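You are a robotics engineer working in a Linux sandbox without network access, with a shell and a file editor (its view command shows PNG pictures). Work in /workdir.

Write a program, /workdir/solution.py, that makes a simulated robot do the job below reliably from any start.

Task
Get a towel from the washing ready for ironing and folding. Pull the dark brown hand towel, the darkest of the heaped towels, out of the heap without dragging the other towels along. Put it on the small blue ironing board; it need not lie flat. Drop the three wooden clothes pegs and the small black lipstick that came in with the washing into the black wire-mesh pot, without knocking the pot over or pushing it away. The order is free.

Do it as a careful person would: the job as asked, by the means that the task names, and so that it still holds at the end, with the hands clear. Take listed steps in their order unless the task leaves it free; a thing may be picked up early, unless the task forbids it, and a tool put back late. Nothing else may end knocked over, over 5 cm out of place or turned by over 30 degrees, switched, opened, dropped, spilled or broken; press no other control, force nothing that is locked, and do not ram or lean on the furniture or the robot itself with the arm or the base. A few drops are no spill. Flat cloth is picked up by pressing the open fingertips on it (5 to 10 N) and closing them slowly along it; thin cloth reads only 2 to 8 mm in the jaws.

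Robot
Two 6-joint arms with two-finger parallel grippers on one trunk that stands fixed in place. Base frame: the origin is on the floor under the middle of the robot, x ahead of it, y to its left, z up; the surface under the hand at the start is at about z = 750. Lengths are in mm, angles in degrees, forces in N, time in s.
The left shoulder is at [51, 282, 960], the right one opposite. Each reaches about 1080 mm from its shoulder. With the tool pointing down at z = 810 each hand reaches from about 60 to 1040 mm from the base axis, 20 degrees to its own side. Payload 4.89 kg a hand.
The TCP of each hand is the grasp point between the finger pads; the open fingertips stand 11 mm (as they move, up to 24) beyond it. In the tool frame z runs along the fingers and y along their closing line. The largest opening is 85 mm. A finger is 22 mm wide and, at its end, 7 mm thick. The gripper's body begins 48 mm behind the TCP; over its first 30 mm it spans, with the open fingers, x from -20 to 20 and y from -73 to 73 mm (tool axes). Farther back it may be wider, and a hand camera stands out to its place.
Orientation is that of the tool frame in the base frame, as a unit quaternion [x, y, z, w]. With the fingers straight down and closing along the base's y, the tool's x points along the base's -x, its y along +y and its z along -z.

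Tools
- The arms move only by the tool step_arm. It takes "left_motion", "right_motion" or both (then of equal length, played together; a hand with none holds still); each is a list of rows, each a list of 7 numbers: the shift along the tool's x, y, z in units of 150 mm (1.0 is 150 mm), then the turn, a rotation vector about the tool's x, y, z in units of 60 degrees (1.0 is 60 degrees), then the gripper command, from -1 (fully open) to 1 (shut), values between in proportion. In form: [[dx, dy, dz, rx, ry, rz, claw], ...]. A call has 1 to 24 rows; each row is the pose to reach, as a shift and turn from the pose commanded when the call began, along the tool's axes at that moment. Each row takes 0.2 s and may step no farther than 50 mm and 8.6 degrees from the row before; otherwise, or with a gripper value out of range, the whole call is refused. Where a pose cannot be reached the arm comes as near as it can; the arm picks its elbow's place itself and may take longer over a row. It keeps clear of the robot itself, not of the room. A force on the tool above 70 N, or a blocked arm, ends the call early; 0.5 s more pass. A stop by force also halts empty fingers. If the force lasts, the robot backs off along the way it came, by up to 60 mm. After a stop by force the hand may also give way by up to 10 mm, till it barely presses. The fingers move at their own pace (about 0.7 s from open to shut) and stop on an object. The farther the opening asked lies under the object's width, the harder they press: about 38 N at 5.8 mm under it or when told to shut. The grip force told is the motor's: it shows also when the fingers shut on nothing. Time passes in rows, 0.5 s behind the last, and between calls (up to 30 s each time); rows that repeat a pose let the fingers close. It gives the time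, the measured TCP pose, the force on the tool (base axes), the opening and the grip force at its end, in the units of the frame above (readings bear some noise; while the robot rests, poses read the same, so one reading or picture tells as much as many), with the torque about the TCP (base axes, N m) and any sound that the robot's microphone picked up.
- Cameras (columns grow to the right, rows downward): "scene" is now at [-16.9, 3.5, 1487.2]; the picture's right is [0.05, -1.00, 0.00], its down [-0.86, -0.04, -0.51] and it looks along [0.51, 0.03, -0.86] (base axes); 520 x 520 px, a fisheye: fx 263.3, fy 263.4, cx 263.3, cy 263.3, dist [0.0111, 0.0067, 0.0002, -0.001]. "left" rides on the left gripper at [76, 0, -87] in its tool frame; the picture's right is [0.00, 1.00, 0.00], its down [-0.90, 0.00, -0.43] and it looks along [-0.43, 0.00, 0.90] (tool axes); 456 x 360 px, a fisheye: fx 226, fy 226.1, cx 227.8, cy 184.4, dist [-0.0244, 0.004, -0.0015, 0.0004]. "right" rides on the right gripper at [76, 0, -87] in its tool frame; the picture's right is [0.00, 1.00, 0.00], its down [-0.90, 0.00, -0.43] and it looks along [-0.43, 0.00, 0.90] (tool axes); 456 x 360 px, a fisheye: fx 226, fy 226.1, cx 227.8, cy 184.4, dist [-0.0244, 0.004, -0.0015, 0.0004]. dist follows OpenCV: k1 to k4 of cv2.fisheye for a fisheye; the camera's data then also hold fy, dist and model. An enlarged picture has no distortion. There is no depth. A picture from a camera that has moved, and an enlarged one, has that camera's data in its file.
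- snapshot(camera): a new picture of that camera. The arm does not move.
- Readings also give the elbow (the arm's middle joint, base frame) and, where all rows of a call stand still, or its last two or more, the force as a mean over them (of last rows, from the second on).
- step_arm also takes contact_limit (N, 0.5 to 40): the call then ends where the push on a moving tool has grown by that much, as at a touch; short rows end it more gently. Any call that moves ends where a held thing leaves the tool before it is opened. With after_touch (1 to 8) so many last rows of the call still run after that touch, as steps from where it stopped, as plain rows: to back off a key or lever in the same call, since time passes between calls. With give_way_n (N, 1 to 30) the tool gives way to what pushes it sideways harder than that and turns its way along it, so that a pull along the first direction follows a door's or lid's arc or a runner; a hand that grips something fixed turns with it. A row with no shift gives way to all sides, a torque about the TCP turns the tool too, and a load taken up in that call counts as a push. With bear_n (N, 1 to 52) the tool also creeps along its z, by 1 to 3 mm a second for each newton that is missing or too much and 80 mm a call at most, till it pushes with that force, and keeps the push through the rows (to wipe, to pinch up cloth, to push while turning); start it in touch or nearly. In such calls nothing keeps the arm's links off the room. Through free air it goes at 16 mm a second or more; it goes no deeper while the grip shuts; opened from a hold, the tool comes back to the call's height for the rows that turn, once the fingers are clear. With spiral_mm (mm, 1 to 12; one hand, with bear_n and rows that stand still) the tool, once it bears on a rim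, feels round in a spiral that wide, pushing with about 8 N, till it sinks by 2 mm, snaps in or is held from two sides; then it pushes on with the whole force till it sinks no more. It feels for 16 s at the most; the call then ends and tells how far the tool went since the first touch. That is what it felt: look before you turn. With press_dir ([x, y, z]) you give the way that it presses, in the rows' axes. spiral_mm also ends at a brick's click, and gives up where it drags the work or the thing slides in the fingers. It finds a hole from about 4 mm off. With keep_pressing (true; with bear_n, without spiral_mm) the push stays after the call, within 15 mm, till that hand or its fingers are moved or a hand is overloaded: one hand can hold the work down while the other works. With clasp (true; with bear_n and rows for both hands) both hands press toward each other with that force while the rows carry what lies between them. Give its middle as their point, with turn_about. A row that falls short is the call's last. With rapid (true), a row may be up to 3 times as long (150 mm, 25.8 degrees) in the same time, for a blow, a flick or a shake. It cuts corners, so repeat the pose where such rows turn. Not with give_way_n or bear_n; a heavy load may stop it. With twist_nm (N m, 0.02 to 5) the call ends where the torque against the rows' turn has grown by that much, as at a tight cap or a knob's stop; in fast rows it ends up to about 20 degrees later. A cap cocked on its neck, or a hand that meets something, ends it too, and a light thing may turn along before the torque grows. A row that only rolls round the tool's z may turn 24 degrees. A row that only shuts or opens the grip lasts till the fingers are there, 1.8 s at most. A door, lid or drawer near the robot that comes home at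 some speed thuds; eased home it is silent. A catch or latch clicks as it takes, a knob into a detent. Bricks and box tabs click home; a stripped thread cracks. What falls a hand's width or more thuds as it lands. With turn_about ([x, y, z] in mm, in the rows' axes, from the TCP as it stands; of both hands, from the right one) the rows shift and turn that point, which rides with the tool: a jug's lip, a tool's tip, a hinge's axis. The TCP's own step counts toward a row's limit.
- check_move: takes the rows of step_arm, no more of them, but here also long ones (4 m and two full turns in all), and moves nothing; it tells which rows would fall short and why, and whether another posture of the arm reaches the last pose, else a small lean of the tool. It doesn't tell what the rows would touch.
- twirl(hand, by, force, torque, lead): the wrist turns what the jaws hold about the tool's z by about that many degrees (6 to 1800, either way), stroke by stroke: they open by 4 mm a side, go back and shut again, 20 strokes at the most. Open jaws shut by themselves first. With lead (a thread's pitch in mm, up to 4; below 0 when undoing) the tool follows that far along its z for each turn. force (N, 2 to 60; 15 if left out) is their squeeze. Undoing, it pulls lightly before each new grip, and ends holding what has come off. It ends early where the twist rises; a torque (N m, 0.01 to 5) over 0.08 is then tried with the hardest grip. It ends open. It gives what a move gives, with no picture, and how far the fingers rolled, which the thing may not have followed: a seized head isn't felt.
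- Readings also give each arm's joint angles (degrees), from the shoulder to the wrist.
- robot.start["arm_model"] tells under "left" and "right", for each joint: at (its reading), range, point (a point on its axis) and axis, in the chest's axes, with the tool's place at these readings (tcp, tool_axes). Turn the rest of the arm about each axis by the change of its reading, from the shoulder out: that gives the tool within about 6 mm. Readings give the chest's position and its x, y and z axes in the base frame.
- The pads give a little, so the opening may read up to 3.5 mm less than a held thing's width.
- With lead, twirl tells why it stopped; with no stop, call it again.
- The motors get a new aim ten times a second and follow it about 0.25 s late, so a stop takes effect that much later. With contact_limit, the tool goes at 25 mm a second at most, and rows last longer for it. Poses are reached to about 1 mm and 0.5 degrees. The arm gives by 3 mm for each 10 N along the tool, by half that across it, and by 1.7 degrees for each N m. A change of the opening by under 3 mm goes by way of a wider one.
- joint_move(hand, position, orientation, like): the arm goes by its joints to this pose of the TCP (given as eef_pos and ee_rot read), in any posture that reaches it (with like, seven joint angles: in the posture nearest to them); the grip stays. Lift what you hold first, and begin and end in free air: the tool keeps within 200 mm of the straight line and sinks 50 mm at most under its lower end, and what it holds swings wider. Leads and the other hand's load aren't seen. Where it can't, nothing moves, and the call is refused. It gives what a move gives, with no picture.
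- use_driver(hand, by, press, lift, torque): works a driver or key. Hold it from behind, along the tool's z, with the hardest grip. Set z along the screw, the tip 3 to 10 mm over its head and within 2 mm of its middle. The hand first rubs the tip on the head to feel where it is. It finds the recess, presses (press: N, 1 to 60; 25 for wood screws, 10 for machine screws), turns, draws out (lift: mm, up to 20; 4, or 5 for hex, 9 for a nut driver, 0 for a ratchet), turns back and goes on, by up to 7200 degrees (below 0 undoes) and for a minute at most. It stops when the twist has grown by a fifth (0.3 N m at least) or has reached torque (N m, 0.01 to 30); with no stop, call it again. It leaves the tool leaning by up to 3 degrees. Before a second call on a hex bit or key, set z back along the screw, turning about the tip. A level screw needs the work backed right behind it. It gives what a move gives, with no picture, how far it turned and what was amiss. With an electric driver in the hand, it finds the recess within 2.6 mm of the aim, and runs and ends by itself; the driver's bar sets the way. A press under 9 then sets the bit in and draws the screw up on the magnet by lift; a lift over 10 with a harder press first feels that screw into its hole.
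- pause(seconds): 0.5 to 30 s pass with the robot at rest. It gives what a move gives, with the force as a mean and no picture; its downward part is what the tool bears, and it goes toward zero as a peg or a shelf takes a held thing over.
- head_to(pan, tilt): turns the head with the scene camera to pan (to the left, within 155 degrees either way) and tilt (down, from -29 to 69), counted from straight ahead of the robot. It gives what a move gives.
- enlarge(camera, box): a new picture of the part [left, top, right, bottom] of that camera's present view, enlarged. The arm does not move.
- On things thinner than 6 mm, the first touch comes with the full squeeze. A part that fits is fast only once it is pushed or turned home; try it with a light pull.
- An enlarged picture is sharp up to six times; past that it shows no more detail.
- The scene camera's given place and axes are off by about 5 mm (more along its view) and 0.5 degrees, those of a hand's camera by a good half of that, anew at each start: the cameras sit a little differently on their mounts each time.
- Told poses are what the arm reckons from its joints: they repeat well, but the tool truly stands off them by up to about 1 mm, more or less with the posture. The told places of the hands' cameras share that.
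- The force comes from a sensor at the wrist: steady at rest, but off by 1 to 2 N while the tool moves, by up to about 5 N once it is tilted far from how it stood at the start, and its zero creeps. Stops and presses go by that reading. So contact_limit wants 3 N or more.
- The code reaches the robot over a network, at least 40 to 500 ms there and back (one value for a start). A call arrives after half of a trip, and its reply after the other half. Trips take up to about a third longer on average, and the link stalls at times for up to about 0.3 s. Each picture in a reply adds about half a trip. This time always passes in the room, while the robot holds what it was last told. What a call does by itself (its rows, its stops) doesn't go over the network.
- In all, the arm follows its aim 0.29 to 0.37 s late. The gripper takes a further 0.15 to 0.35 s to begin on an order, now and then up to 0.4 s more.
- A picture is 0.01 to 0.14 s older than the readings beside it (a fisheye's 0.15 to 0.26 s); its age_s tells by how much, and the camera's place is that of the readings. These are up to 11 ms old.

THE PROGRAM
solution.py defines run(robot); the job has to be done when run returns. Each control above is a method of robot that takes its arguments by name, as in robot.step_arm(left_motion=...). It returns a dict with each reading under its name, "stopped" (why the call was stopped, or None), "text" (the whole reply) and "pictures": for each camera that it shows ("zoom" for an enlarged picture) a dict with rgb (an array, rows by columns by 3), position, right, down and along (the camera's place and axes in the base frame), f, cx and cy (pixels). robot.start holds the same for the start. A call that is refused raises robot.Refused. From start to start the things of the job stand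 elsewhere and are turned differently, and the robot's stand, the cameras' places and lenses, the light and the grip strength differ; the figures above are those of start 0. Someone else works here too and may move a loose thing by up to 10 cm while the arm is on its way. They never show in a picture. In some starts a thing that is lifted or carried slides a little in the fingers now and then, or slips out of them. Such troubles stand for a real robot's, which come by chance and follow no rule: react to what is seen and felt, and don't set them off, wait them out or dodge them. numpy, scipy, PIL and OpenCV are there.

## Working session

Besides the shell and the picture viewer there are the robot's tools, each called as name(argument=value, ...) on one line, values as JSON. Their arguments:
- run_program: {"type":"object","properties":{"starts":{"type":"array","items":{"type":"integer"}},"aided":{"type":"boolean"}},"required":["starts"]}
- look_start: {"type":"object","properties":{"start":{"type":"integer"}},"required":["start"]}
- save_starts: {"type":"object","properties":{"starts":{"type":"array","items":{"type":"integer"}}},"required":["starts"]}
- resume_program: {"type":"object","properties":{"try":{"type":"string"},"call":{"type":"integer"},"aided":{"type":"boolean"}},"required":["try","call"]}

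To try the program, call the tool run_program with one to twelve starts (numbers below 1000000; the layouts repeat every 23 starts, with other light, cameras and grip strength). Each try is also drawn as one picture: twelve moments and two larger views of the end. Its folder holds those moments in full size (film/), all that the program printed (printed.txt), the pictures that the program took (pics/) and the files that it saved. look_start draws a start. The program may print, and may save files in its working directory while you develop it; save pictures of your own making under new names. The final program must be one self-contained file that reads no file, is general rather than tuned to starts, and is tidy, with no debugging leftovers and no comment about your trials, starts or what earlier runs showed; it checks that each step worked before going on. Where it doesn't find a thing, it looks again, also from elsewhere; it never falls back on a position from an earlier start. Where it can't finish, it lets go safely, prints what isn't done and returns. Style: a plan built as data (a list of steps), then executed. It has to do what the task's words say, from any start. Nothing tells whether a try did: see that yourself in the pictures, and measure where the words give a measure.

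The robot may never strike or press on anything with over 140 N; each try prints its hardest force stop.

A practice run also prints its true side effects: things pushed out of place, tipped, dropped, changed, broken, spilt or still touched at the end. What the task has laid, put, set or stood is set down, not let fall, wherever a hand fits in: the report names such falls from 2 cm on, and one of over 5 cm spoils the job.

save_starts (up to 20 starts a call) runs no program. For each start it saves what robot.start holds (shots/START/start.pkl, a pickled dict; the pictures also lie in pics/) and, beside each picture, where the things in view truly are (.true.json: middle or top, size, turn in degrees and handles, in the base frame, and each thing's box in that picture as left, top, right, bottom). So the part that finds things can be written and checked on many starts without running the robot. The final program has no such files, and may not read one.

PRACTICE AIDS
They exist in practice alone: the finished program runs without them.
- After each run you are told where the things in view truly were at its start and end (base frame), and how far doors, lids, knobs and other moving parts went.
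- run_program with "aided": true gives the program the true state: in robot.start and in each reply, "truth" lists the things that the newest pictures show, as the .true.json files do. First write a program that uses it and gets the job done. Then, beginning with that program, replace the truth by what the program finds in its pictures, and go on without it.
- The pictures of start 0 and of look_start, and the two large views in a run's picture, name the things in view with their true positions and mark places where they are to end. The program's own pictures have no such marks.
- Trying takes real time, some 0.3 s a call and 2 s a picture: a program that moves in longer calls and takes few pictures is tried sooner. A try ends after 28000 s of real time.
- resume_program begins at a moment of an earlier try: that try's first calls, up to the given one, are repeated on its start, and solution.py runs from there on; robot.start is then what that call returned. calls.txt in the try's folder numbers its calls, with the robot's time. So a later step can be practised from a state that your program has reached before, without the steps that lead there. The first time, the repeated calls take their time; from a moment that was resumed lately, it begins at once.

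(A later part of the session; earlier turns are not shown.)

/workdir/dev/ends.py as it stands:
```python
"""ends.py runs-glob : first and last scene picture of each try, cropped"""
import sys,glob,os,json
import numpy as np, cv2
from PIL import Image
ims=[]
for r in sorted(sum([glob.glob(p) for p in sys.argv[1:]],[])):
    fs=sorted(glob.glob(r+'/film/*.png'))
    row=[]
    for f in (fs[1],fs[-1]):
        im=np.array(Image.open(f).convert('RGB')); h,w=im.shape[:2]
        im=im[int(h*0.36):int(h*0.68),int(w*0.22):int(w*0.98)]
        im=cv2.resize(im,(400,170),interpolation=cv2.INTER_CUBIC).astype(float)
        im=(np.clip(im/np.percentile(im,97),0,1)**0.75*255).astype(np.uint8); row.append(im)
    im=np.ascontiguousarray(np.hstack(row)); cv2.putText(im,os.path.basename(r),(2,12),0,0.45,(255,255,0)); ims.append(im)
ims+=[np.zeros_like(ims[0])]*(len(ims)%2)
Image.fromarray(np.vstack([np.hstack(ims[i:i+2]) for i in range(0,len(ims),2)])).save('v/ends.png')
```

run_program(starts=[92,93,95,96,99,105,107,108,110,111,113,114])

```text
start 92: the program ran to its end; ended at 197 s after 120 calls; force stops 0; side effects: none; picture: runs/012_start92/film.png
truly, at the start (base frame, mm): dark brown hand towel middle [838.0, -501.0, 763.0], its own corners [[921.0, -634.0, 753.0], [636.0, -534.0, 754.0], [686.0, -584.0, 754.0], [899.0, -659.0, 759.0]], 27% lying open; table ironing board top [820.0, -40.0, 800.0], turned -90.0 degrees; clothes peg middle [554.0, -149.0, 755.0], turned -133.0 degrees; pen pot middle [494.0, 240.0, 799.0], turned 124.0 degrees; clothes peg middle [402.0, 139.0, 755.0], turned 138.0 degrees; clothes peg middle [586.0, 59.0, 755.0], turned -159.0 degrees; black lipstick middle [397.0, -7.0, 757.0], turned -62.0 degrees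; clothes peg jaw middle [552.0, -139.0, 755.0], turned to -0.0 degrees (shut 0.0, open 17.0); clothes peg jaw middle [411.0, 141.0, 755.0], turned to -0.0 degrees (shut 0.0, open 17.0); clothes peg jaw middle [589.0, 68.0, 755.0], turned to -0.0 degrees (shut 0.0, open 17.0); trolley castor middle [657.0, 483.0, 778.0], turned to 0.0 degrees (shut 0.0, open 360.0); cream trolley middle [838.0, 575.0, 1132.0], turned -90.0 degrees; trolley wheel middle [652.0, 483.0, 765.0], turned to 0.0 degrees (shut 0.0, open 360.0)
truly, at the end (base frame, mm): dark brown hand towel middle [808.0, -67.0, 839.0], its own corners [[786.0, -98.0, 803.0], [692.0, -128.0, 804.0], [742.0, -152.0, 844.0], [814.0, -145.0, 803.0]], 15% lying open; clothes peg middle [489.0, 238.0, 780.0], turned 97.0 degrees; pen pot middle [494.0, 240.0, 799.0], turned 124.0 degrees; clothes peg middle [492.0, 239.0, 790.0], turned 91.0 degrees; clothes peg middle [490.0, 241.0, 770.0], turned 78.0 degrees; black lipstick middle [495.0, 233.0, 801.0], turned -89.0 degrees; clothes peg jaw middle [500.0, 234.0, 789.0], turned to -0.0 degrees (shut 0.0, open 17.0); clear box lid middle [403.0, -838.0, 833.0], turned to -0.0 degrees (shut 0.0, open 100.0); black brush case middle [408.0, -760.0, 788.0], turned -90.0 degrees; cream trolley middle [838.0, 575.0, 1132.0], turned -90.0 degrees; slate grey hand towel middle [716.0, -564.0, 804.0], its own corners [[864.0, -501.0, 817.0], [518.0, -546.0, 735.0], [559.0, -687.0, 819.0], [882.0, -700.0, 753.0]], 26% lying open; grey make-up box middle [408.0, -824.0, 786.0], turned -90.0 degrees
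truly, parts that move: clothes peg jaw turns from 0 (shut) to 17 (open) degrees: -0 at the start, -0 to -0 on the way, -0 at the end; clothes peg jaw turns from 0 (shut) to 17 (open) degrees: -0 at the start, -0 to -0 on the way, -0 at the end; clothes peg jaw turns from 0 (shut) to 17 (open) degrees: -0 at the start, -0 to -0 on the way, -0 at the end; trolley castor turns from 0 (shut) to 360 (open) degrees: 0 at the start, 0 to 0 on the way, 0 at the end; trolley wheel turns from 0 (shut) to 360 (open) degrees: 0 at the start, 0 to 0 on the way, 0 at the end; clear box lid turns from 0 (shut) to 100 (open) degrees: -0 at the start, -0 to -0 on the way, -0 at the end; top white drawer unit drawer slides from 0 (shut) to 475 (open) mm: 0 at the start, 0 to 0 on the way, 0 at the end; second white drawer unit drawer slides from 0 (shut) to 475 (open) mm: -0 at the start, -0 to -0 on the way, -0 at the end
The job is done.
calls 120 sim 197.0 real 1615

start 93: the program ran to its end; ended at 213 s after 123 calls; force stops 0; side effects: none; picture: runs/012_start93/film.png
truly, at the start (base frame, mm): dark brown hand towel middle [888.0, -501.0, 763.0], its own corners [[971.0, -634.0, 753.0], [686.0, -534.0, 754.0], [736.0, -584.0, 754.0], [949.0, -659.0, 759.0]], 27% lying open; table ironing board top [870.0, -40.0, 800.0], turned -90.0 degrees; clothes peg middle [527.0, -238.0, 755.0], turned 11.0 degrees; pen pot middle [529.0, 317.0, 799.0], turned 3.0 degrees; clothes peg middle [460.0, 130.0, 755.0], turned 69.0 degrees; clothes peg middle [569.0, -88.0, 755.0], turned -24.0 degrees; black lipstick middle [586.0, 208.0, 757.0], turned -124.0 degrees; clothes peg jaw middle [523.0, -246.0, 755.0], turned to -0.0 degrees (shut 0.0, open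 17.0); clothes peg jaw middle [465.0, 122.0, 755.0], turned to -0.0 degrees (shut 0.0, open 17.0); clothes peg jaw middle [561.0, -93.0, 755.0], turned to -0.0 degrees (shut 0.0, open 17.0)
truly, at the end (base frame, mm): dark brown hand towel middle [834.0, -91.0, 841.0], its own corners [[834.0, -147.0, 803.0], [718.0, -137.0, 803.0], [746.0, -105.0, 851.0], [845.0, -124.0, 809.0]], 14% lying open; table ironing board top [870.0, -40.0, 800.0], turned -90.0 degrees; pen pot middle [529.0, 317.0, 799.0], turned 3.0 degrees; clothes peg middle [523.0, 316.0, 795.0], turned -79.0 degrees; clothes peg middle [532.0, 317.0, 783.0], turned -85.0 degrees; black lipstick middle [548.0, 314.0, 774.0], turned 80.0 degrees; clothes peg jaw middle [520.0, 323.0, 791.0], turned to -0.0 degrees (shut 0.0, open 17.0); clear box lid middle [453.0, -838.0, 833.0], turned to -0.0 degrees (shut 0.0, open 100.0); clothes peg jaw middle [525.0, 323.0, 769.0], turned to -0.0 degrees (shut 0.0, open 17.0); black brush case middle [458.0, -760.0, 788.0], turned -90.0 degrees; grey make-up box middle [458.0, -824.0, 786.0], turned -90.0 degrees
truly, parts that move: clothes peg jaw turns from 0 (shut) to 17 (open) degrees: -0 at the start, -0 to -0 on the way, -0 at the end; clothes peg jaw turns from 0 (shut) to 17 (open) degrees: -0 at the start, -0 to -0 on the way, -0 at the end; clothes peg jaw turns from 0 (shut) to 17 (open) degrees: -0 at the start, -0 to 0.2 on the way, 0.2 at the end; clothes peg jaw turns from 0 (shut) to 17 (open) degrees: -0 at the start, -0 to -0 on the way, -0 at the end; clear box lid turns from 0 (shut) to 100 (open) degrees: -0 at the start, -0 to -0 on the way, -0 at the end; top white drawer unit drawer slides from 0 (shut) to 475 (open) mm: 0 at the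 start, 0 to 0 on the way, 0 at the end; second white drawer unit drawer slides from 0 (shut) to 475 (open) mm: -0 at the start, -0 to -0 on the way, -0 at the end; third white drawer unit drawer slides from 0 (shut) to 475 (open) mm: 0 at the start, 0 to 0 on the way, 0 at the end
The job is done.
calls 123 sim 212.3 real 1876

start 95: the program ran to its end; ended at 220 s after 120 calls; force stops 0; side effects: none; picture: runs/012_start95/film.png
truly, at the start (base frame, mm): dark brown hand towel middle [938.0, -451.0, 763.0], its own corners [[1021.0, -584.0, 753.0], [736.0, -484.0, 754.0], [786.0, -533.0, 754.0], [1000.0, -609.0, 759.0]], 27% lying open; table ironing board top [920.0, 10.0, 800.0], turned -90.0 degrees; clothes peg middle [710.0, -52.0, 755.0], turned 118.0 degrees; pen pot middle [647.0, 430.0, 799.0], turned 153.0 degrees; clothes peg middle [468.0, 139.0, 755.0], turned 17.0 degrees; clothes peg middle [474.0, 249.0, 755.0], turned 111.0 degrees; black lipstick middle [495.0, 79.0, 757.0], turned -90.0 degrees; trolley castor middle [757.0, 533.0, 778.0], turned to 0.0 degrees (shut 0.0, open 360.0); cream trolley middle [938.0, 625.0, 1132.0], turned -90.0 degrees; clothes peg jaw middle [719.0, -53.0, 755.0], turned to -0.0 degrees (shut 0.0, open 17.0); trolley wheel middle [752.0, 533.0, 765.0], turned to 0.0 degrees (shut 0.0, open 360.0); clothes peg jaw middle [483.0, 246.0, 755.0], turned to -0.0 degrees (shut 0.0, open 17.0)
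truly, at the end (base frame, mm): dark brown hand towel middle [944.0, -20.0, 833.0], its own corners [[872.0, -112.0, 804.0], [827.0, -67.0, 804.0], [860.0, -59.0, 851.0], [947.0, -83.0, 803.0]], 16% lying open; clothes peg middle [637.0, 428.0, 788.0], turned 103.0 degrees; pen pot middle [647.0, 430.0, 799.0], turned 154.0 degrees; clothes peg middle [649.0, 431.0, 770.0], turned -82.0 degrees; clothes peg middle [637.0, 437.0, 776.0], turned 54.0 degrees; black lipstick middle [664.0, 430.0, 781.0], turned 133.0 degrees; clear box lid middle [503.0, -788.0, 833.0], turned to -0.0 degrees (shut 0.0, open 100.0); black brush case middle [508.0, -710.0, 788.0], turned -90.0 degrees; grey make-up box middle [508.0, -774.0, 786.0], turned -90.0 degrees; clothes peg jaw middle [646.0, 424.0, 788.0], turned to -0.0 degrees (shut 0.0, open 17.0); clothes peg jaw middle [639.0, 428.0, 775.0], turned to -0.0 degrees (shut 0.0, open 17.0); clear storage box middle [505.0, -788.0, 790.0], turned -90.0 degrees
truly, parts that move: trolley castor turns from 0 (shut) to 360 (open) degrees: 0 at the start, 0 to 0 on the way, 0 at the end; clothes peg jaw turns from 0 (shut) to 17 (open) degrees: -0 at the start, -0 to -0 on the way, -0 at the end; trolley wheel turns from 0 (shut) to 360 (open) degrees: 0 at the start, 0 to 0 on the way, 0 at the end; clothes peg jaw turns from 0 (shut) to 17 (open) degrees: -0 at the start, -0 to -0 on the way, -0 at the end; clear box lid turns from 0 (shut) to 100 (open) degrees: -0 at the start, -0 to -0 on the way, -0 at the end; clothes peg jaw turns from 0 (shut) to 17 (open) degrees: -0 at the start, -0 to 3.3 on the way, -0 at the end; clothes peg jaw turns from 0 (shut) to 17 (open) degrees: -0 at the start, -0 to -0 on the way, -0 at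 the end; top white drawer unit drawer slides from 0 (shut) to 475 (open) mm: 0 at the start, 0 to 0 on the way, 0 at the end
The job is done.
calls 120 sim 219.4 real 1754

start 96: the program ran to its end; ended at 229 s after 122 calls; force stops 0; side effects: none; picture: runs/012_start96/film.png
truly, at the start (base frame, mm): dark brown hand towel middle [838.0, -451.0, 763.0], its own corners [[921.0, -584.0, 753.0], [636.0, -484.0, 754.0], [686.0, -534.0, 754.0], [899.0, -609.0, 759.0]], 27% lying open; table ironing board top [820.0, 10.0, 800.0], turned -90.0 degrees; clothes peg middle [386.0, 119.0, 755.0], turned -107.0 degrees; pen pot middle [445.0, 419.0, 799.0], turned -95.0 degrees; clothes peg middle [583.0, 87.0, 755.0], turned -156.0 degrees; clothes peg middle [529.0, 187.0, 755.0], turned -104.0 degrees; black lipstick middle [579.0, 336.0, 757.0], turned -94.0 degrees; clothes peg jaw middle [585.0, 96.0, 755.0], turned to -0.0 degrees (shut 0.0, open 17.0); clothes peg jaw middle [522.0, 194.0, 755.0], turned to -0.0 degrees (shut 0.0, open 17.0); table ironing board middle [820.0, 60.0, 775.0], turned -90.0 degrees; clothes peg jaw middle [381.0, 126.0, 755.0], turned to -0.0 degrees (shut 0.0, open 17.0); top white drawer unit drawer middle [519.0, -70.0, 639.0], slid to 0.0 (shut 0.0, open 475.0)
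truly, at the end (base frame, mm): dark brown hand towel middle [820.0, -32.0, 840.0], its own corners [[797.0, -152.0, 804.0], [702.0, 10.0, 804.0], [734.0, -70.0, 825.0], [832.0, -107.0, 804.0]], 15% lying open; table ironing board top [820.0, 10.0, 800.0], turned -90.0 degrees; clothes peg middle [444.0, 419.0, 781.0], turned 66.0 degrees; pen pot middle [445.0, 419.0, 799.0], turned -95.0 degrees; clothes peg middle [449.0, 420.0, 771.0], turned 109.0 degrees; clothes peg middle [443.0, 418.0, 791.0], turned 83.0 degrees; black lipstick middle [443.0, 412.0, 802.0], turned 86.0 degrees; clear box lid middle [403.0, -788.0, 833.0], turned to -0.0 degrees (shut 0.0, open 100.0); clothes peg jaw middle [449.0, 412.0, 790.0], turned to -0.0 degrees (shut 0.0, open 17.0); clothes peg jaw middle [449.0, 412.0, 779.0], turned to -0.0 degrees (shut 0.0, open 17.0); black brush case middle [408.0, -710.0, 788.0], turned -90.0 degrees; clothes peg jaw middle [443.0, 413.0, 767.0], turned to -0.0 degrees (shut 0.0, open 17.0); grey make-up box middle [408.0, -774.0, 786.0], turned -90.0 degrees; clear storage box middle [405.0, -788.0, 790.0], turned -90.0 degrees
truly, parts that move: clothes peg jaw turns from 0 (shut) to 17 (open) degrees: -0 at the start, -0 to -0 on the way, -0 at the end; clothes peg jaw turns from 0 (shut) to 17 (open) degrees: -0 at the start, -0 to -0 on the way, -0 at the end; clothes peg jaw turns from 0 (shut) to 17 (open) degrees: -0 at the start, -0 to -0 on the way, -0 at the end; top white drawer unit drawer slides from 0 (shut) to 475 (open) mm: 0 at the start, 0 to 0 on the way, 0 at the end; clear box lid turns from 0 (shut) to 100 (open) degrees: -0 at the start, -0 to -0 on the way, -0 at the end; clothes peg jaw turns from 0 (shut) to 17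 (open) degrees: -0 at the start, -0 to -0 on the way, -0 at the end; second white drawer unit drawer slides from 0 (shut) to 475 (open) mm: -0 at the start, -0 to -0 on the way, -0 at the end; clothes peg jaw turns from 0 (shut) to 17 (open) degrees: -0 at the start, -0 to -0 on the way, -0 at the end
The job is done.
calls 122 sim 227.6 real 1769

start 99: the program ran to its end; ended at 235 s after 133 calls; force stops 0; side effects: none; picture: runs/012_start99/film.png
truly, at the start (base frame, mm): dark brown hand towel middle [888.0, -451.0, 763.0], its own corners [[971.0, -584.0, 753.0], [686.0, -484.0, 754.0], [736.0, -534.0, 754.0], [949.0, -609.0, 759.0]], 27% lying open; table ironing board top [870.0, 10.0, 800.0], turned -90.0 degrees; clothes peg middle [494.0, 176.0, 755.0], turned -174.0 degrees; pen pot middle [705.0, 386.0, 799.0], turned -42.0 degrees; clothes peg middle [477.0, 204.0, 755.0], turned 179.0 degrees; clothes peg middle [459.0, -134.0, 755.0], turned -72.0 degrees; black lipstick middle [678.0, 167.0, 757.0], turned 162.0 degrees; clothes peg jaw middle [450.0, -131.0, 755.0], turned to -0.0 degrees (shut 0.0, open 17.0); clothes peg jaw middle [499.0, 185.0, 755.0], turned to -0.0 degrees (shut 0.0, open 17.0); clothes peg jaw middle [483.0, 212.0, 755.0], turned to -0.0 degrees (shut 0.0, open 17.0); table ironing board middle [870.0, 60.0, 775.0], turned -90.0 degrees
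truly, at the end (base frame, mm): dark brown hand towel middle [816.0, -17.0, 826.0], its own corners [[873.0, -62.0, 803.0], [691.0, -103.0, 753.0], [704.0, -79.0, 810.0], [893.0, -122.0, 804.0]], 20% lying open; clothes peg middle [698.0, 386.0, 794.0], turned 87.0 degrees; pen pot middle [705.0, 386.0, 799.0], turned -42.0 degrees; clothes peg middle [710.0, 387.0, 783.0], turned -100.0 degrees; clothes peg middle [702.0, 386.0, 773.0], turned -87.0 degrees; black lipstick middle [718.0, 383.0, 761.0], turned 83.0 degrees; clear box lid middle [453.0, -788.0, 833.0], turned to -0.0 degrees (shut 0.0, open 100.0); black brush case middle [458.0, -710.0, 788.0], turned -90.0 degrees; grey make-up box middle [458.0, -774.0, 786.0], turned -90.0 degrees; clear storage box middle [455.0, -788.0, 790.0], turned -90.0 degrees; clothes peg jaw middle [705.0, 381.0, 791.0], turned to -0.0 degrees (shut 0.0, open 17.0)
truly, parts that move: clothes peg jaw turns from 0 (shut) to 17 (open) degrees: -0 at the start, -0 to -0 on the way, -0 at the end; clothes peg jaw turns from 0 (shut) to 17 (open) degrees: -0 at the start, -0 to -0 on the way, -0 at the end; clothes peg jaw turns from 0 (shut) to 17 (open) degrees: -0 at the start, -0 to -0 on the way, -0 at the end; clear box lid turns from 0 (shut) to 100 (open) degrees: -0 at the start, -0 to -0 on the way, -0 at the end; top white drawer unit drawer slides from 0 (shut) to 475 (open) mm: 0 at the start, 0 to 0 on the way, 0 at the end; second white drawer unit drawer slides from 0 (shut) to 475 (open) mm: -0 at the start, -0 to -0 on the way, -0 at the end; third white drawer unit drawer slides from 0 (shut) to 475 (open) mm: 0 at the start, 0 to 0 on the way, 0 at the end; clothes peg jaw turns from 0 (shut) to 17 (open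) degrees: -0 at the start, -0 to -0 on the way, -0 at the end
Setback in the step to drop clothes peg 2 of 3 into the pot: the fingers did not come down on the counter beside it.
The job is done.
calls 133 sim 234.4 real 1834

start 105: the program ran to its end; ended at 248 s after 137 calls; force stops 0; side effects: none; picture: runs/012_start105/film.png
truly, at the start (base frame, mm): dark brown hand towel middle [938.0, -501.0, 763.0], its own corners [[1021.0, -634.0, 753.0], [736.0, -534.0, 754.0], [786.0, -583.0, 754.0], [1000.0, -659.0, 759.0]], 27% lying open; table ironing board top [920.0, -40.0, 800.0], turned -90.0 degrees; clothes peg middle [721.0, -240.0, 755.0], turned 104.0 degrees; pen pot middle [470.0, 203.0, 799.0], turned -36.0 degrees; clothes peg middle [732.0, 121.0, 755.0], turned 93.0 degrees; clothes peg middle [491.0, -194.0, 755.0], turned 62.0 degrees; black lipstick middle [651.0, 318.0, 757.0], turned 121.0 degrees; clothes peg jaw middle [495.0, -203.0, 755.0], turned to -0.0 degrees (shut 0.0, open 17.0); clothes peg jaw middle [729.0, -243.0, 755.0], turned to -0.0 degrees (shut 0.0, open 17.0)
truly, at the end (base frame, mm): dark brown hand towel middle [931.0, -65.0, 832.0], its own corners [[977.0, -65.0, 803.0], [806.0, -163.0, 804.0], [860.0, -163.0, 818.0], [948.0, -138.0, 804.0]], 20% lying open; table ironing board top [920.0, -40.0, 800.0], turned -90.0 degrees; clothes peg middle [468.0, 206.0, 779.0], turned 33.0 degrees; pen pot middle [470.0, 203.0, 799.0], turned -36.0 degrees; clothes peg middle [466.0, 203.0, 789.0], turned 83.0 degrees; black lipstick middle [463.0, 198.0, 800.0], turned -102.0 degrees; clear box lid middle [503.0, -838.0, 833.0], turned to -0.0 degrees (shut 0.0, open 100.0); black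 brush case middle [508.0, -760.0, 788.0], turned -90.0 degrees; clothes peg jaw middle [473.0, 196.0, 789.0], turned to -0.0 degrees (shut 0.0, open 17.0); clothes peg jaw middle [467.0, 197.0, 777.0], turned to -0.0 degrees (shut 0.0, open 17.0); clothes peg jaw middle [466.0, 210.0, 769.0], turned to -0.0 degrees (shut 0.0, open 17.0); grey make-up box middle [508.0, -824.0, 786.0], turned -90.0 degrees
truly, parts that move: clothes peg jaw turns from 0 (shut) to 17 (open) degrees: -0 at the start, -0 to -0 on the way, -0 at the end; clothes peg jaw turns from 0 (shut) to 17 (open) degrees: -0 at the start, -0 to 3.1 on the way, 3.1 at the end; clear box lid turns from 0 (shut) to 100 (open) degrees: -0 at the start, -0 to -0 on the way, -0 at the end; top white drawer unit drawer slides from 0 (shut) to 475 (open) mm: 0 at the start, 0 to 0 on the way, 0 at the end; clothes peg jaw turns from 0 (shut) to 17 (open) degrees: -0 at the start, -0 to -0 on the way, -0 at the end; second white drawer unit drawer slides from 0 (shut) to 475 (open) mm: -0 at the start, -0 to -0 on the way, -0 at the end; third white drawer unit drawer slides from 0 (shut) to 475 (open) mm: 0 at the start, 0 to 0 on the way, 0 at the end; clothes peg jaw turns from 0 (shut) to 17 (open) degrees: -0 at the start, -0 to -0 on the way, -0 at the end
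Setback in the step to drop lipstick 1 of 1 into the pot: it slipped out of the fingers.
The job is done.
calls 137 sim 247.7 real 1850

start 107: the program ran to its end; ended at 234 s after 121 calls; force stops 0; side effects: none; picture: runs/012_start107/film.png
truly, at the start (base frame, mm): dark brown hand towel middle [888.0, -451.0, 763.0], its own corners [[971.0, -584.0, 753.0], [686.0, -484.0, 754.0], [736.0, -534.0, 754.0], [949.0, -609.0, 759.0]], 27% lying open; table ironing board top [870.0, 10.0, 800.0], turned -90.0 degrees; clothes peg middle [662.0, 36.0, 755.0], turned -160.0 degrees; pen pot middle [674.0, 387.0, 799.0], turned -116.0 degrees; clothes peg middle [424.0, 147.0, 755.0], turned -154.0 degrees; clothes peg middle [447.0, 278.0, 755.0], turned -156.0 degrees; black lipstick middle [432.0, 383.0, 757.0], turned 148.0 degrees; clothes peg jaw middle [448.0, 287.0, 755.0], turned to -0.0 degrees (shut 0.0, open 17.0); clothes peg jaw middle [425.0, 156.0, 755.0], turned to -0.0 degrees (shut 0.0, open 17.0); clothes peg jaw middle [665.0, 46.0, 755.0], turned to -0.0 degrees (shut 0.0, open 17.0); trolley wheel middle [702.0, 533.0, 765.0], turned to 0.0 degrees (shut 0.0, open 360.0)
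truly, at the end (base frame, mm): dark brown hand towel middle [868.0, -2.0, 825.0], its own corners [[898.0, -61.0, 804.0], [717.0, -116.0, 804.0], [757.0, -93.0, 811.0], [958.0, -151.0, 807.0]], 23% lying open; clothes peg middle [655.0, 379.0, 789.0], turned 19.0 degrees; pen pot middle [674.0, 387.0, 799.0], turned -116.0 degrees; clothes peg middle [672.0, 385.0, 781.0], turned 90.0 degrees; clothes peg middle [674.0, 387.0, 770.0], turned 140.0 degrees; black lipstick middle [673.0, 378.0, 791.0], turned 132.0 degrees; clear box lid middle [453.0, -788.0, 833.0], turned to -0.0 degrees (shut 0.0, open 100.0); black brush case middle [458.0, -710.0, 788.0], turned -90.0 degrees; grey make-up box middle [458.0, -774.0, 786.0], turned -90.0 degrees; clothes peg jaw middle [647.0, 376.0, 785.0], turned to -0.0 degrees (shut 0.0, open 17.0); clear storage box middle [455.0, -788.0, 790.0], turned -90.0 degrees; clothes peg jaw middle [680.0, 381.0, 778.0], turned to -0.0 degrees (shut 0.0, open 17.0)
truly, parts that move: clothes peg jaw turns from 0 (shut) to 17 (open) degrees: -0 at the start, -0 to -0 on the way, -0 at the end; clothes peg jaw turns from 0 (shut) to 17 (open) degrees: -0 at the start, -0 to -0 on the way, -0 at the end; clothes peg jaw turns from 0 (shut) to 17 (open) degrees: -0 at the start, -0 to -0 on the way, -0 at the end; trolley wheel turns from 0 (shut) to 360 (open) degrees: 0 at the start, 0 to 0 on the way, 0 at the end; clear box lid turns from 0 (shut) to 100 (open) degrees: -0 at the start, -0 to -0 on the way, -0 at the end; clothes peg jaw turns from 0 (shut) to 17 (open) degrees: -0 at the start, -0 to -0 on the way, -0 at the end; top white drawer unit drawer slides from 0 (shut) to 475 (open) mm: 0 at the start, 0 to 0 on the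 way, 0 at the end; second white drawer unit drawer slides from 0 (shut) to 475 (open) mm: -0 at the start, -0 to -0 on the way, -0 at the end
The job is done.
calls 121 sim 232.9 real 2007

start 108: the program ran to its end; ended at 239 s after 135 calls; force stops 0; side effects: none; picture: runs/012_start108/film.png
truly, at the start (base frame, mm): dark brown hand towel middle [888.0, -501.0, 763.0], its own corners [[971.0, -634.0, 753.0], [686.0, -534.0, 754.0], [736.0, -584.0, 754.0], [949.0, -659.0, 759.0]], 27% lying open; table ironing board top [870.0, -40.0, 800.0], turned -90.0 degrees; clothes peg middle [523.0, 49.0, 755.0], turned 62.0 degrees; pen pot middle [482.0, 344.0, 799.0], turned -17.0 degrees; clothes peg middle [550.0, -73.0, 755.0], turned 41.0 degrees; clothes peg middle [431.0, 84.0, 755.0], turned 160.0 degrees; black lipstick middle [663.0, 297.0, 757.0], turned -5.0 degrees; cream trolley middle [888.0, 575.0, 1132.0], turned -90.0 degrees; clothes peg jaw middle [550.0, -83.0, 755.0], turned to -0.0 degrees (shut 0.0, open 17.0); trolley castor middle [707.0, 483.0, 778.0], turned to 0.0 degrees (shut 0.0, open 360.0); trolley wheel middle [702.0, 483.0, 765.0], turned to 0.0 degrees (shut 0.0, open 360.0); clothes peg jaw middle [527.0, 40.0, 755.0], turned to -0.0 degrees (shut 0.0, open 17.0); top white drawer unit drawer middle [569.0, -120.0, 639.0], slid to 0.0 (shut 0.0, open 475.0)
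truly, at the end (base frame, mm): dark brown hand towel middle [849.0, -77.0, 830.0], its own corners [[819.0, -180.0, 804.0], [703.0, -125.0, 800.0], [738.0, -98.0, 840.0], [879.0, -148.0, 803.0]], 17% lying open; clothes peg middle [491.0, 346.0, 784.0], turned -93.0 degrees; pen pot middle [482.0, 344.0, 799.0], turned -17.0 degrees; clothes peg middle [474.0, 346.0, 780.0], turned -101.0 degrees; clothes peg middle [487.0, 344.0, 770.0], turned 100.0 degrees; black lipstick middle [466.0, 341.0, 788.0], turned -79.0 degrees; clothes peg jaw middle [486.0, 349.0, 791.0], turned to -0.0 degrees (shut 0.0, open 17.0); clothes peg jaw middle [469.0, 353.0, 780.0], turned to -0.0 degrees (shut 0.0, open 17.0); clear box lid middle [453.0, -838.0, 833.0], turned to -0.0 degrees (shut 0.0, open 100.0); clothes peg jaw middle [481.0, 338.0, 768.0], turned to -0.0 degrees (shut 0.0, open 17.0); black brush case middle [458.0, -760.0, 788.0], turned -90.0 degrees; grey make-up box middle [458.0, -824.0, 786.0], turned -90.0 degrees
truly, parts that move: clothes peg jaw turns from 0 (shut) to 17 (open) degrees: -0 at the start, -0 to -0 on the way, -0 at the end; trolley castor turns from 0 (shut) to 360 (open) degrees: 0 at the start, 0 to 0 on the way, 0 at the end; trolley wheel turns from 0 (shut) to 360 (open) degrees: 0 at the start, 0 to 0 on the way, 0 at the end; clothes peg jaw turns from 0 (shut) to 17 (open) degrees: -0 at the start, -0 to -0 on the way, -0 at the end; top white drawer unit drawer slides from 0 (shut) to 475 (open) mm: 0 at the start, 0 to 0 on the way, 0 at the end; clear box lid turns from 0 (shut) to 100 (open) degrees: -0 at the start, -0 to -0 on the way, -0 at the end; clothes peg jaw turns from 0 (shut) to 17 (open) degrees: -0 at the start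, -0 to -0 on the way, -0 at the end; second white drawer unit drawer slides from 0 (shut) to 475 (open) mm: -0 at the start, -0 to -0 on the way, -0 at the end
Setback in the step to drop lipstick 1 of 1 into the pot: the fingers did not shut on it.
The job is done.
calls 135 sim 238.0 real 1925

start 110: the program ran to its end; ended at 217 s after 122 calls; force stops 0; side effects: none; picture: runs/012_start110/film.png
truly, at the start (base frame, mm): dark brown hand towel middle [838.0, -401.0, 763.0], its own corners [[921.0, -534.0, 753.0], [636.0, -434.0, 754.0], [686.0, -484.0, 754.0], [899.0, -559.0, 759.0]], 27% lying open; table ironing board top [820.0, 60.0, 800.0], turned -90.0 degrees; clothes peg middle [596.0, 213.0, 755.0], turned 38.0 degrees; pen pot middle [677.0, 449.0, 799.0], turned 101.0 degrees; clothes peg middle [572.0, 108.0, 755.0], turned -160.0 degrees; clothes peg middle [476.0, 70.0, 755.0], turned 22.0 degrees; black lipstick middle [533.0, 415.0, 757.0], turned -7.0 degrees; cream trolley middle [838.0, 675.0, 1132.0], turned -90.0 degrees; trolley castor middle [657.0, 583.0, 778.0], turned to 0.0 degrees (shut 0.0, open 360.0); trolley wheel middle [652.0, 583.0, 765.0], turned to 0.0 degrees (shut 0.0, open 360.0); clothes peg jaw middle [473.0, 61.0, 755.0], turned to -0.0 degrees (shut 0.0, open 17.0); clothes peg jaw middle [575.0, 117.0, 755.0], turned to -0.0 degrees (shut 0.0, open 17.0); trolley castor middle [657.0, 767.0, 778.0], turned to 0.0 degrees (shut 0.0, open 360.0); clothes peg jaw middle [596.0, 203.0, 755.0], turned to -0.0 degrees (shut 0.0, open 17.0); table ironing board middle [820.0, 110.0, 775.0], turned -90.0 degrees; trolley wheel middle [652.0, 767.0, 765.0], turned to 0.0 degrees (shut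 0.0, open 360.0)
truly, at the end (base frame, mm): dark brown hand towel middle [817.0, 42.0, 827.0], its own corners [[862.0, -58.0, 803.0], [669.0, 12.0, 804.0], [665.0, 46.0, 838.0], [896.0, -111.0, 803.0]], 19% lying open; table ironing board top [820.0, 60.0, 800.0], turned -90.0 degrees; clothes peg middle [679.0, 450.0, 791.0], turned -91.0 degrees; pen pot middle [677.0, 449.0, 799.0], turned 101.0 degrees; clothes peg middle [671.0, 450.0, 770.0], turned 80.0 degrees; black lipstick middle [680.0, 442.0, 801.0], turned -87.0 degrees; clear box lid middle [403.0, -738.0, 833.0], turned to -0.0 degrees (shut 0.0, open 100.0); black brush case middle [408.0, -660.0, 788.0], turned -90.0 degrees; grey make-up box middle [408.0, -724.0, 786.0], turned -90.0 degrees; clear storage box middle [405.0, -738.0, 790.0], turned -90.0 degrees; face towel carton middle [411.0, -802.0, 789.0], turned -90.0 degrees; clothes peg jaw middle [671.0, 455.0, 793.0], turned to -0.0 degrees (shut 0.0, open 17.0)
truly, parts that move: trolley castor turns from 0 (shut) to 360 (open) degrees: 0 at the start, 0 to 0 on the way, 0 at the end; trolley wheel turns from 0 (shut) to 360 (open) degrees: 0 at the start, 0 to 0 on the way, 0 at the end; clothes peg jaw turns from 0 (shut) to 17 (open) degrees: -0 at the start, -0 to -0 on the way, -0 at the end; clothes peg jaw turns from 0 (shut) to 17 (open) degrees: -0 at the start, -0 to -0 on the way, -0 at the end; trolley castor turns from 0 (shut) to 360 (open) degrees: 0 at the start, 0 to 0 on the way, 0 at the end; clothes peg jaw turns from 0 (shut) to 17 (open) degrees: -0 at the start, -0 to -0 on the way, -0 at the end; trolley wheel turns from 0 (shut) to 360 (open) degrees: 0 at the start, 0 to 0 on the way, 0 at the end; trolley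 wheel turns from 0 (shut) to 360 (open) degrees: 0 at the start, 0 to 0 on the way, 0 at the end
The job is done.
calls 122 sim 216.1 real 1789

start 111: the program ran to its end; ended at 225 s after 126 calls; force stops 0; side effects: none; picture: runs/012_start111/film.png
truly, at the start (base frame, mm): dark brown hand towel middle [838.0, -451.0, 763.0], its own corners [[921.0, -584.0, 753.0], [636.0, -484.0, 754.0], [686.0, -534.0, 754.0], [899.0, -609.0, 759.0]], 27% lying open; table ironing board top [820.0, 10.0, 800.0], turned -90.0 degrees; clothes peg middle [586.0, -82.0, 755.0], turned 165.0 degrees; pen pot middle [383.0, 401.0, 799.0], turned -178.0 degrees; clothes peg middle [408.0, 140.0, 755.0], turned -117.0 degrees; clothes peg middle [419.0, -135.0, 755.0], turned -6.0 degrees; black lipstick middle [462.0, 324.0, 757.0], turned -151.0 degrees; clothes peg jaw middle [404.0, 149.0, 755.0], turned to -0.0 degrees (shut 0.0, open 17.0); slate grey hand towel middle [716.0, -523.0, 816.0], its own corners [[870.0, -479.0, 837.0], [518.0, -496.0, 735.0], [559.0, -637.0, 819.0], [889.0, -665.0, 753.0]], 26% lying open; trolley castor middle [657.0, 533.0, 778.0], turned to 0.0 degrees (shut 0.0, open 360.0); clothes peg jaw middle [593.0, -76.0, 755.0], turned to -0.0 degrees (shut 0.0, open 17.0); trolley wheel middle [652.0, 533.0, 765.0], turned to 0.0 degrees (shut 0.0, open 360.0); clothes peg jaw middle [413.0, -141.0, 755.0], turned to -0.0 degrees (shut 0.0, open 17.0); cream trolley middle [838.0, 625.0, 1132.0], turned -90.0 degrees; dark mauve bath towel middle [743.0, -594.0, 792.0], its own corners [[925.0, -470.0, 778.0], [585.0, -736.0, 753.0], [528.0, -659.0, 808.0], [856.0, -391.0, 849.0]], 11% lying open
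truly, at the end (base frame, mm): dark brown hand towel middle [804.0, -25.0, 834.0], its own corners [[783.0, -31.0, 803.0], [714.0, -113.0, 804.0], [738.0, -94.0, 845.0], [795.0, -55.0, 803.0]], 16% lying open; clothes peg middle [386.0, 400.0, 786.0], turned 106.0 degrees; pen pot middle [383.0, 401.0, 799.0], turned -178.0 degrees; clothes peg middle [368.0, 402.0, 786.0], turned 86.0 degrees; clothes peg middle [388.0, 400.0, 770.0], turned -101.0 degrees; black lipstick middle [394.0, 390.0, 794.0], turned 45.0 degrees; clear box lid middle [403.0, -788.0, 833.0], turned to -0.0 degrees (shut 0.0, open 100.0); clothes peg jaw middle [373.0, 394.0, 788.0], turned to -0.0 degrees (shut 0.0, open 17.0); black brush case middle [408.0, -710.0, 788.0], turned -90.0 degrees; clothes peg jaw middle [382.0, 407.0, 772.0], turned to -0.0 degrees (shut 0.0, open 17.0); grey make-up box middle [408.0, -774.0, 786.0], turned -90.0 degrees; clear storage box middle [405.0, -788.0, 790.0], turned -90.0 degrees
truly, parts that move: clothes peg jaw turns from 0 (shut) to 17 (open) degrees: -0 at the start, -0 to -0 on the way, -0 at the end; trolley castor turns from 0 (shut) to 360 (open) degrees: 0 at the start, 0 to 0 on the way, 0 at the end; clothes peg jaw turns from 0 (shut) to 17 (open) degrees: -0 at the start, -0 to -0 on the way, -0 at the end; trolley wheel turns from 0 (shut) to 360 (open) degrees: 0 at the start, 0 to 0 on the way, 0 at the end; clothes peg jaw turns from 0 (shut) to 17 (open) degrees: -0 at the start, -0 to -0 on the way, 0 at the end; clothes peg jaw turns from 0 (shut) to 17 (open) degrees: -0 at the start, -0 to -0 on the way, -0 at the end; clear box lid turns from 0 (shut) to 100 (open) degrees: -0 at the start, -0 to -0 on the way, -0 at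 the end; top white drawer unit drawer slides from 0 (shut) to 475 (open) mm: 0 at the start, 0 to 0 on the way, 0 at the end
The job is done.
calls 126 sim 224.5 real 1890

start 113: the program ran to its end; ended at 225 s after 123 calls; force stops 0; side effects: none; picture: runs/012_start113/film.png
truly, at the start (base frame, mm): dark brown hand towel middle [888.0, -501.0, 763.0], its own corners [[971.0, -634.0, 753.0], [686.0, -534.0, 754.0], [736.0, -584.0, 754.0], [949.0, -659.0, 759.0]], 27% lying open; table ironing board top [870.0, -40.0, 800.0], turned -90.0 degrees; clothes peg middle [438.0, -292.0, 755.0], turned 117.0 degrees; pen pot middle [475.0, 372.0, 799.0], turned 157.0 degrees; clothes peg middle [617.0, 78.0, 755.0], turned -168.0 degrees; clothes peg middle [555.0, 163.0, 755.0], turned 168.0 degrees; black lipstick middle [422.0, 189.0, 757.0], turned -161.0 degrees; clothes peg jaw middle [562.0, 170.0, 755.0], turned to -0.0 degrees (shut 0.0, open 17.0); clothes peg jaw middle [447.0, -293.0, 755.0], turned to -0.0 degrees (shut 0.0, open 17.0); clothes peg jaw middle [621.0, 87.0, 755.0], turned to -0.0 degrees (shut 0.0, open 17.0); slate grey hand towel middle [766.0, -573.0, 816.0], its own corners [[920.0, -529.0, 837.0], [568.0, -546.0, 735.0], [609.0, -687.0, 819.0], [939.0, -715.0, 753.0]], 26% lying open; trolley castor middle [707.0, 483.0, 778.0], turned to 0.0 degrees (shut 0.0, open 360.0); trolley wheel middle [702.0, 483.0, 765.0], turned to 0.0 degrees (shut 0.0, open 360.0)
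truly, at the end (base frame, mm): dark brown hand towel middle [888.0, -77.0, 837.0], its own corners [[935.0, -122.0, 806.0], [807.0, -171.0, 805.0], [850.0, -159.0, 823.0], [914.0, -135.0, 803.0]], 15% lying open; clothes peg middle [486.0, 368.0, 795.0], turned 83.0 degrees; pen pot middle [475.0, 372.0, 799.0], turned 157.0 degrees; clothes peg middle [478.0, 372.0, 768.0], turned 97.0 degrees; clothes peg middle [490.0, 377.0, 782.0], turned 113.0 degrees; black lipstick middle [461.0, 370.0, 761.0], turned 97.0 degrees; clothes peg jaw middle [485.0, 368.0, 786.0], turned to -0.0 degrees (shut 0.0, open 17.0); clothes peg jaw middle [484.0, 372.0, 776.0], turned to -0.0 degrees (shut 0.0, open 17.0); clear box lid middle [453.0, -838.0, 833.0], turned to -0.0 degrees (shut 0.0, open 100.0); clothes peg jaw middle [471.0, 365.0, 766.0], turned to -0.0 degrees (shut 0.0, open 17.0); black brush case middle [458.0, -760.0, 788.0], turned -90.0 degrees; grey make-up box middle [458.0, -824.0, 786.0], turned -90.0 degrees
truly, parts that move: clothes peg jaw turns from 0 (shut) to 17 (open) degrees: -0 at the start, -0 to -0 on the way, -0 at the end; clothes peg jaw turns from 0 (shut) to 17 (open) degrees: -0 at the start, -0 to -0 on the way, -0 at the end; clothes peg jaw turns from 0 (shut) to 17 (open) degrees: -0 at the start, -0 to -0 on the way, -0 at the end; trolley castor turns from 0 (shut) to 360 (open) degrees: 0 at the start, 0 to 0 on the way, 0 at the end; trolley wheel turns from 0 (shut) to 360 (open) degrees: 0 at the start, 0 to 0 on the way, 0 at the end; clear box lid turns from 0 (shut) to 100 (open) degrees: -0 at the start, -0 to -0 on the way, -0 at the end; top white drawer unit drawer slides from 0 (shut) to 475 (open) mm: 0 at the start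, 0 to 0 on the way, 0 at the end; second white drawer unit drawer slides from 0 (shut) to 475 (open) mm: -0 at the start, -0 to -0 on the way, -0 at the end
The job is done.
calls 123 sim 224.0 real 1750

start 114: the program ran to its end; ended at 276 s after 127 calls; force stops 0; side effects: none; picture: runs/012_start114/film.png
truly, at the start (base frame, mm): dark brown hand towel middle [888.0, -451.0, 763.0], its own corners [[971.0, -584.0, 753.0], [686.0, -484.0, 754.0], [736.0, -534.0, 754.0], [949.0, -609.0, 759.0]], 27% lying open; table ironing board top [870.0, 10.0, 800.0], turned -90.0 degrees; clothes peg middle [521.0, 172.0, 755.0], turned 144.0 degrees; pen pot middle [430.0, 300.0, 799.0], turned 52.0 degrees; clothes peg middle [517.0, 271.0, 755.0], turned -67.0 degrees; clothes peg middle [540.0, -66.0, 755.0], turned 4.0 degrees; black lipstick middle [587.0, 226.0, 757.0], turned 95.0 degrees; clothes peg jaw middle [535.0, -74.0, 755.0], turned to -0.0 degrees (shut 0.0, open 17.0); clothes peg jaw middle [508.0, 273.0, 755.0], turned to -0.0 degrees (shut 0.0, open 17.0); clothes peg jaw middle [530.0, 175.0, 755.0], turned to -0.0 degrees (shut 0.0, open 17.0)
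truly, at the end (base frame, mm): dark brown hand towel middle [881.0, -4.0, 827.0], its own corners [[890.0, -135.0, 803.0], [738.0, -8.0, 804.0], [801.0, -93.0, 816.0], [959.0, -110.0, 807.0]], 20% lying open; clothes peg middle [440.0, 302.0, 778.0], turned -89.0 degrees; pen pot middle [430.0, 300.0, 799.0], turned 52.0 degrees; clothes peg middle [415.0, 305.0, 779.0], turned 70.0 degrees; clothes peg middle [434.0, 301.0, 768.0], turned -98.0 degrees; black lipstick middle [425.0, 293.0, 787.0], turned 68.0 degrees; clear box lid middle [453.0, -788.0, 833.0], turned to -0.0 degrees (shut 0.0, open 100.0); clothes peg jaw middle [435.0, 305.0, 785.0], turned to -0.0 degrees (shut 0.0, open 17.0); black brush case middle [458.0, -710.0, 788.0], turned -90.0 degrees; clothes peg jaw middle [419.0, 296.0, 779.0], turned to -0.0 degrees (shut 0.0, open 17.0); clothes peg jaw middle [427.0, 307.0, 769.0], turned to -0.0 degrees (shut 0.0, open 17.0); grey make-up box middle [458.0, -774.0, 786.0], turned -90.0 degrees; clear storage box middle [455.0, -788.0, 790.0], turned -90.0 degrees
truly, parts that move: clothes peg jaw turns from 0 (shut) to 17 (open) degrees: -0 at the start, -0 to -0 on the way, 0 at the end; clothes peg jaw turns from 0 (shut) to 17 (open) degrees: -0 at the start, -0 to -0 on the way, -0 at the end; clothes peg jaw turns from 0 (shut) to 17 (open) degrees: -0 at the start, -0 to -0 on the way, -0 at the end; clear box lid turns from 0 (shut) to 100 (open) degrees: -0 at the start, -0 to -0 on the way, -0 at the end; clothes peg jaw turns from 0 (shut) to 17 (open) degrees: -0 at the start, -0 to -0 on the way, -0 at the end; top white drawer unit drawer slides from 0 (shut) to 475 (open) mm: 0 at the start, 0 to 0 on the way, 0 at the end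; second white drawer unit drawer slides from 0 (shut) to 475 (open) mm: -0 at the start, -0 to -0 on the way, -0 at the end; third white drawer unit drawer slides from 0 (shut) to 475 (open) mm: 0 at the start, 0 to 0 on the way, 0 at the end
The job is done.
calls 127 sim 274.0 real 2019
```

```bash
cd /workdir; python3 dev/ends.py 'runs/012_*'; for s in 99 105 108; do echo "=== $s"; grep -B14 -A9 "^Setback" runs/012_start$s/log.txt | cut -c1-190; done; grep -h REFUSED runs/012_*/log.txt; cat runs/012_*/log.txt | grep -oE " [0-9]+s t" | tr -d 'st' | sort -n | tail -3
```

```text
=== 99
    plan_grasp (1.31, 'left', [449.4, 209.4, 774.1], 0, 0, 25.0)
#28 l 3s t 47.6 [448.7, 210.3, 919.5] F [-0.6, 0.6, 0.0] gap 24.8 J [11, 0, 0, 125, 124, 90, 11] 
#29 pic8 left 
    find_pot None
    find_small_things [('clo', [481.0, 207.0], -2), ('clo', [494.0, 180.0], 9)]
    plan_grasp (1.22, 'left', [467.3, 209.6, 774.1], -2, 0, 25.0)
#30 l 2s t 50.0 [467.6, 209.3, 835.7] F [-0.3, 0.8, 0.5] gap 24.8 J [10, 12, 0, 128, 140, 90, 8] 
#31 pic9 left 
    find_pot None
    find_small_things [('clo', [479.0, 207.0], -1)]
    plan_grasp (0.0, 'left', [478.5, 207.4, 773.1], -1, 0, 36.0)
#32 l 2s t 52.3 [478.4, 207.8, 834.6] F [-0.3, 0.7, -0.6] gap 35.6 J [10, 13, 0, 127, 140, 90, 9] 
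#33 l 3s t 55.0 [478.4, 206.8, 791.5] F [-0.1, 0.3, 0.1] gap 35.6 J [10, 19, 0, 128, 147, 90, 9] 
#34 l 3s t 56.8 [478.4, 207.9, 782.7] F [-0.1, 0.7, 0.9] gap 35.6 J [10, 20, 0, 129, 149, 90, 9] stopped in row 6 (left hand): the force on the tool changed 
Setback in the step to drop clothes peg 2 of 3 into the pot: the fingers did not come down on the counter beside it.
#35 l 3s t 60.1 [480.6, 357.1, 1180.7] F [0.1, 0.1, -0.9] gap 35.6 J [-10, -11, 0, 95, 83, 90, -10] 
#36 pic10 scene []
    find_board ([695.0, -185.0], [992.5, 300.0], 127544)
    find_towels ([819.0, -369.0], 29220, 24564)
#37 pic11 sceneZ 
    find_pot [682.0, 380.0]
    find_small_things [('clo', [463.0, 207.0], 0), ('clo', [480.0, 181.0], 6), ('lip', [658.0, 167.0], -17), ('lip', [691.0, 532.0], 42)]
    plan_grasp (1.31, 'left', [448.9, 209.5, 774.1], 0, 0, 25.0)
#38 l 4s t 64.0 [450.2, 208.8, 920.6] F [0.4, 0.5, 0.1] gap 24.8 J [11, 0, 0, 125, 125, 90, 11] 
=== 105
    find_small_things [('lip', [651.0, 319.0], -59)]
    plan_grasp (0.0, 'left', [651.2, 318.9, 773.1], -59, 0, 36.0)
#74 l 2s t 127.3 [651.3, 318.9, 835.9] F [-0.4, 0.0, 0.2] gap 36.0 J [-3, 27, 0, 105, 132, 90, -62] 
#75 pic21 left 
    find_pot None
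    find_small_things [('lip', [652.0, 319.0], -60)]
    plan_grasp (0.0, 'left', [651.8, 319.4, 773.1], -60, 0, 36.0)
#76 l 2s t 129.0 [651.4, 318.8, 834.8] F [0.1, 0.5, 0.1] gap 36.0 J [-3, 27, 0, 105, 132, 90, -63] 
#77 l 4s t 131.7 [652.4, 320.0, 791.3] F [-0.7, 0.1, -0.4] gap 36.0 J [-3, 31, 0, 106, 138, 90, -64] 
#78 l 3s t 134.3 [651.8, 318.9, 772.8] F [-0.3, -0.5, 1.1] gap 36.0 J [-3, 33, 0, 107, 140, 90, -64] stopped in row 10 (left hand): the force on the tool changed
#79 l 2s t 135.5 [652.0, 319.7, 774.6] F [0.5, -0.1, -0.2] gap 36.0 J [-3, 33, 0, 107, 140, 90, -64] 
#80 l 2s t 137.0 [651.9, 319.7, 774.6] F [0.2, 0.2, -0.2] gap 13.9 J [-3, 33, 0, 107, 140, 90, -64] 
#81 l 3s t 138.6 [651.7, 318.9, 804.6] F [-1.0, -0.1, -0.4] gap 13.9 J [-3, 30, 0, 106, 136, 90, -63] 
#82 l 6s t 141.6 [506.9, 164.5, 920.8] F [1.6, 0.0, -1.8] gap 0.0 J [30, 26, 0, 94, 90, 125, -44] stopped in row 12 (left hand): the held thing left the tool;
Setback in the step to drop lipstick 1 of 1 into the pot: it slipped out of the fingers.
#83 l 4s t 143.1 [506.5, 163.6, 922.0] F [1.1, -0.9, -0.6] gap 36.0 J [30, 26, 0, 94, 91, 125, -45] 
#84 l 5s t 147.0 [481.0, 359.8, 1180.4] F [-0.6, -0.2, 0.2] gap 36.0 J [-10, -12, 0, 95, 83, 90, -10] 
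#85 pic22 scene []
    find_board ([765.0, -237.5], [1072.5, 255.0], 133734)
    find_towels ([920.0, -441.0], 35408, 27096)
#86 pic23 sceneZ 
    find_pot [467.0, 203.0]
    find_small_things [('lip', [589.0, 29.0], 85), ('lip', [761.0, 486.0], 38)]
    plan_grasp (0.09, 'left', [589.2, 28.5, 773.1], 85, 0, 36.0)
=== 108
#73 pic20 left 
    find_pot None
    find_small_things [('lip', [664.0, 297.0], -5), ('lip', [520.0, 343.0], 88)]
    plan_grasp (0.0, 'left', [663.6, 296.9, 773.1], -5, 0, 36.0)
#74 l 3s t 126.8 [663.3, 297.3, 835.3] F [0.9, -0.5, -0.3] gap 36.0 J [-1, 29, 0, 102, 131, 90, -6] 
#75 pic21 left 
    find_pot None
    find_small_things [('lip', [664.0, 297.0], -5)]
    plan_grasp (0.0, 'left', [664.0, 297.1, 773.1], -5, 0, 36.0)
#76 l 2s t 128.5 [664.2, 296.3, 834.4] F [0.0, -0.8, 0.3] gap 36.0 J [-1, 29, 0, 102, 131, 90, -6] 
#77 l 4s t 131.3 [664.1, 297.0, 791.4] F [-0.2, 0.1, 0.3] gap 36.0 J [-1, 33, 0, 103, 136, 90, -7] 
#78 l 3s t 133.9 [663.8, 297.2, 773.6] F [0.1, -0.1, 0.7] gap 36.0 J [-1, 35, 0, 104, 139, 90, -6] stopped in row 10 (left hand): the force on the tool changed
#79 l 1s t 135.1 [663.8, 297.1, 775.2] F [0.2, -0.5, -0.5] gap 36.0 J [-1, 34, 0, 104, 138, 90, -6] 
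#80 l 2s t 136.5 [663.8, 297.1, 775.2] F [0.5, -0.6, -0.3] gap 0.0 J [-1, 34, 0, 104, 138, 90, -6] 
Setback in the step to drop lipstick 1 of 1 into the pot: the fingers did not shut on it.
#81 l 3s t 138.1 [663.8, 297.1, 775.2] F [0.6, -0.7, 0.0] gap 36.0 J [-1, 34, 0, 104, 138, 90, -6] 
#82 l 4s t 141.7 [478.3, 361.0, 1179.2] F [0.2, -0.8, -0.4] gap 36.0 J [-10, -12, 0, 96, 84, 90, -10] 
#83 pic22 scene []
    find_board ([705.0, -232.5], [1002.5, 257.5], 129291)
    find_towels ([871.0, -438.0], 36148, 28580)
#84 pic23 sceneZ 
    find_pot [468.0, 344.0]
    find_small_things [('lip', [696.0, 254.0], -4), ('lip', [694.0, 490.0], 40)]
    plan_grasp (0.0, 'left', [695.7, 254.5, 773.1], -4, 0, 36.0)
 211 
 234 
 272 
```

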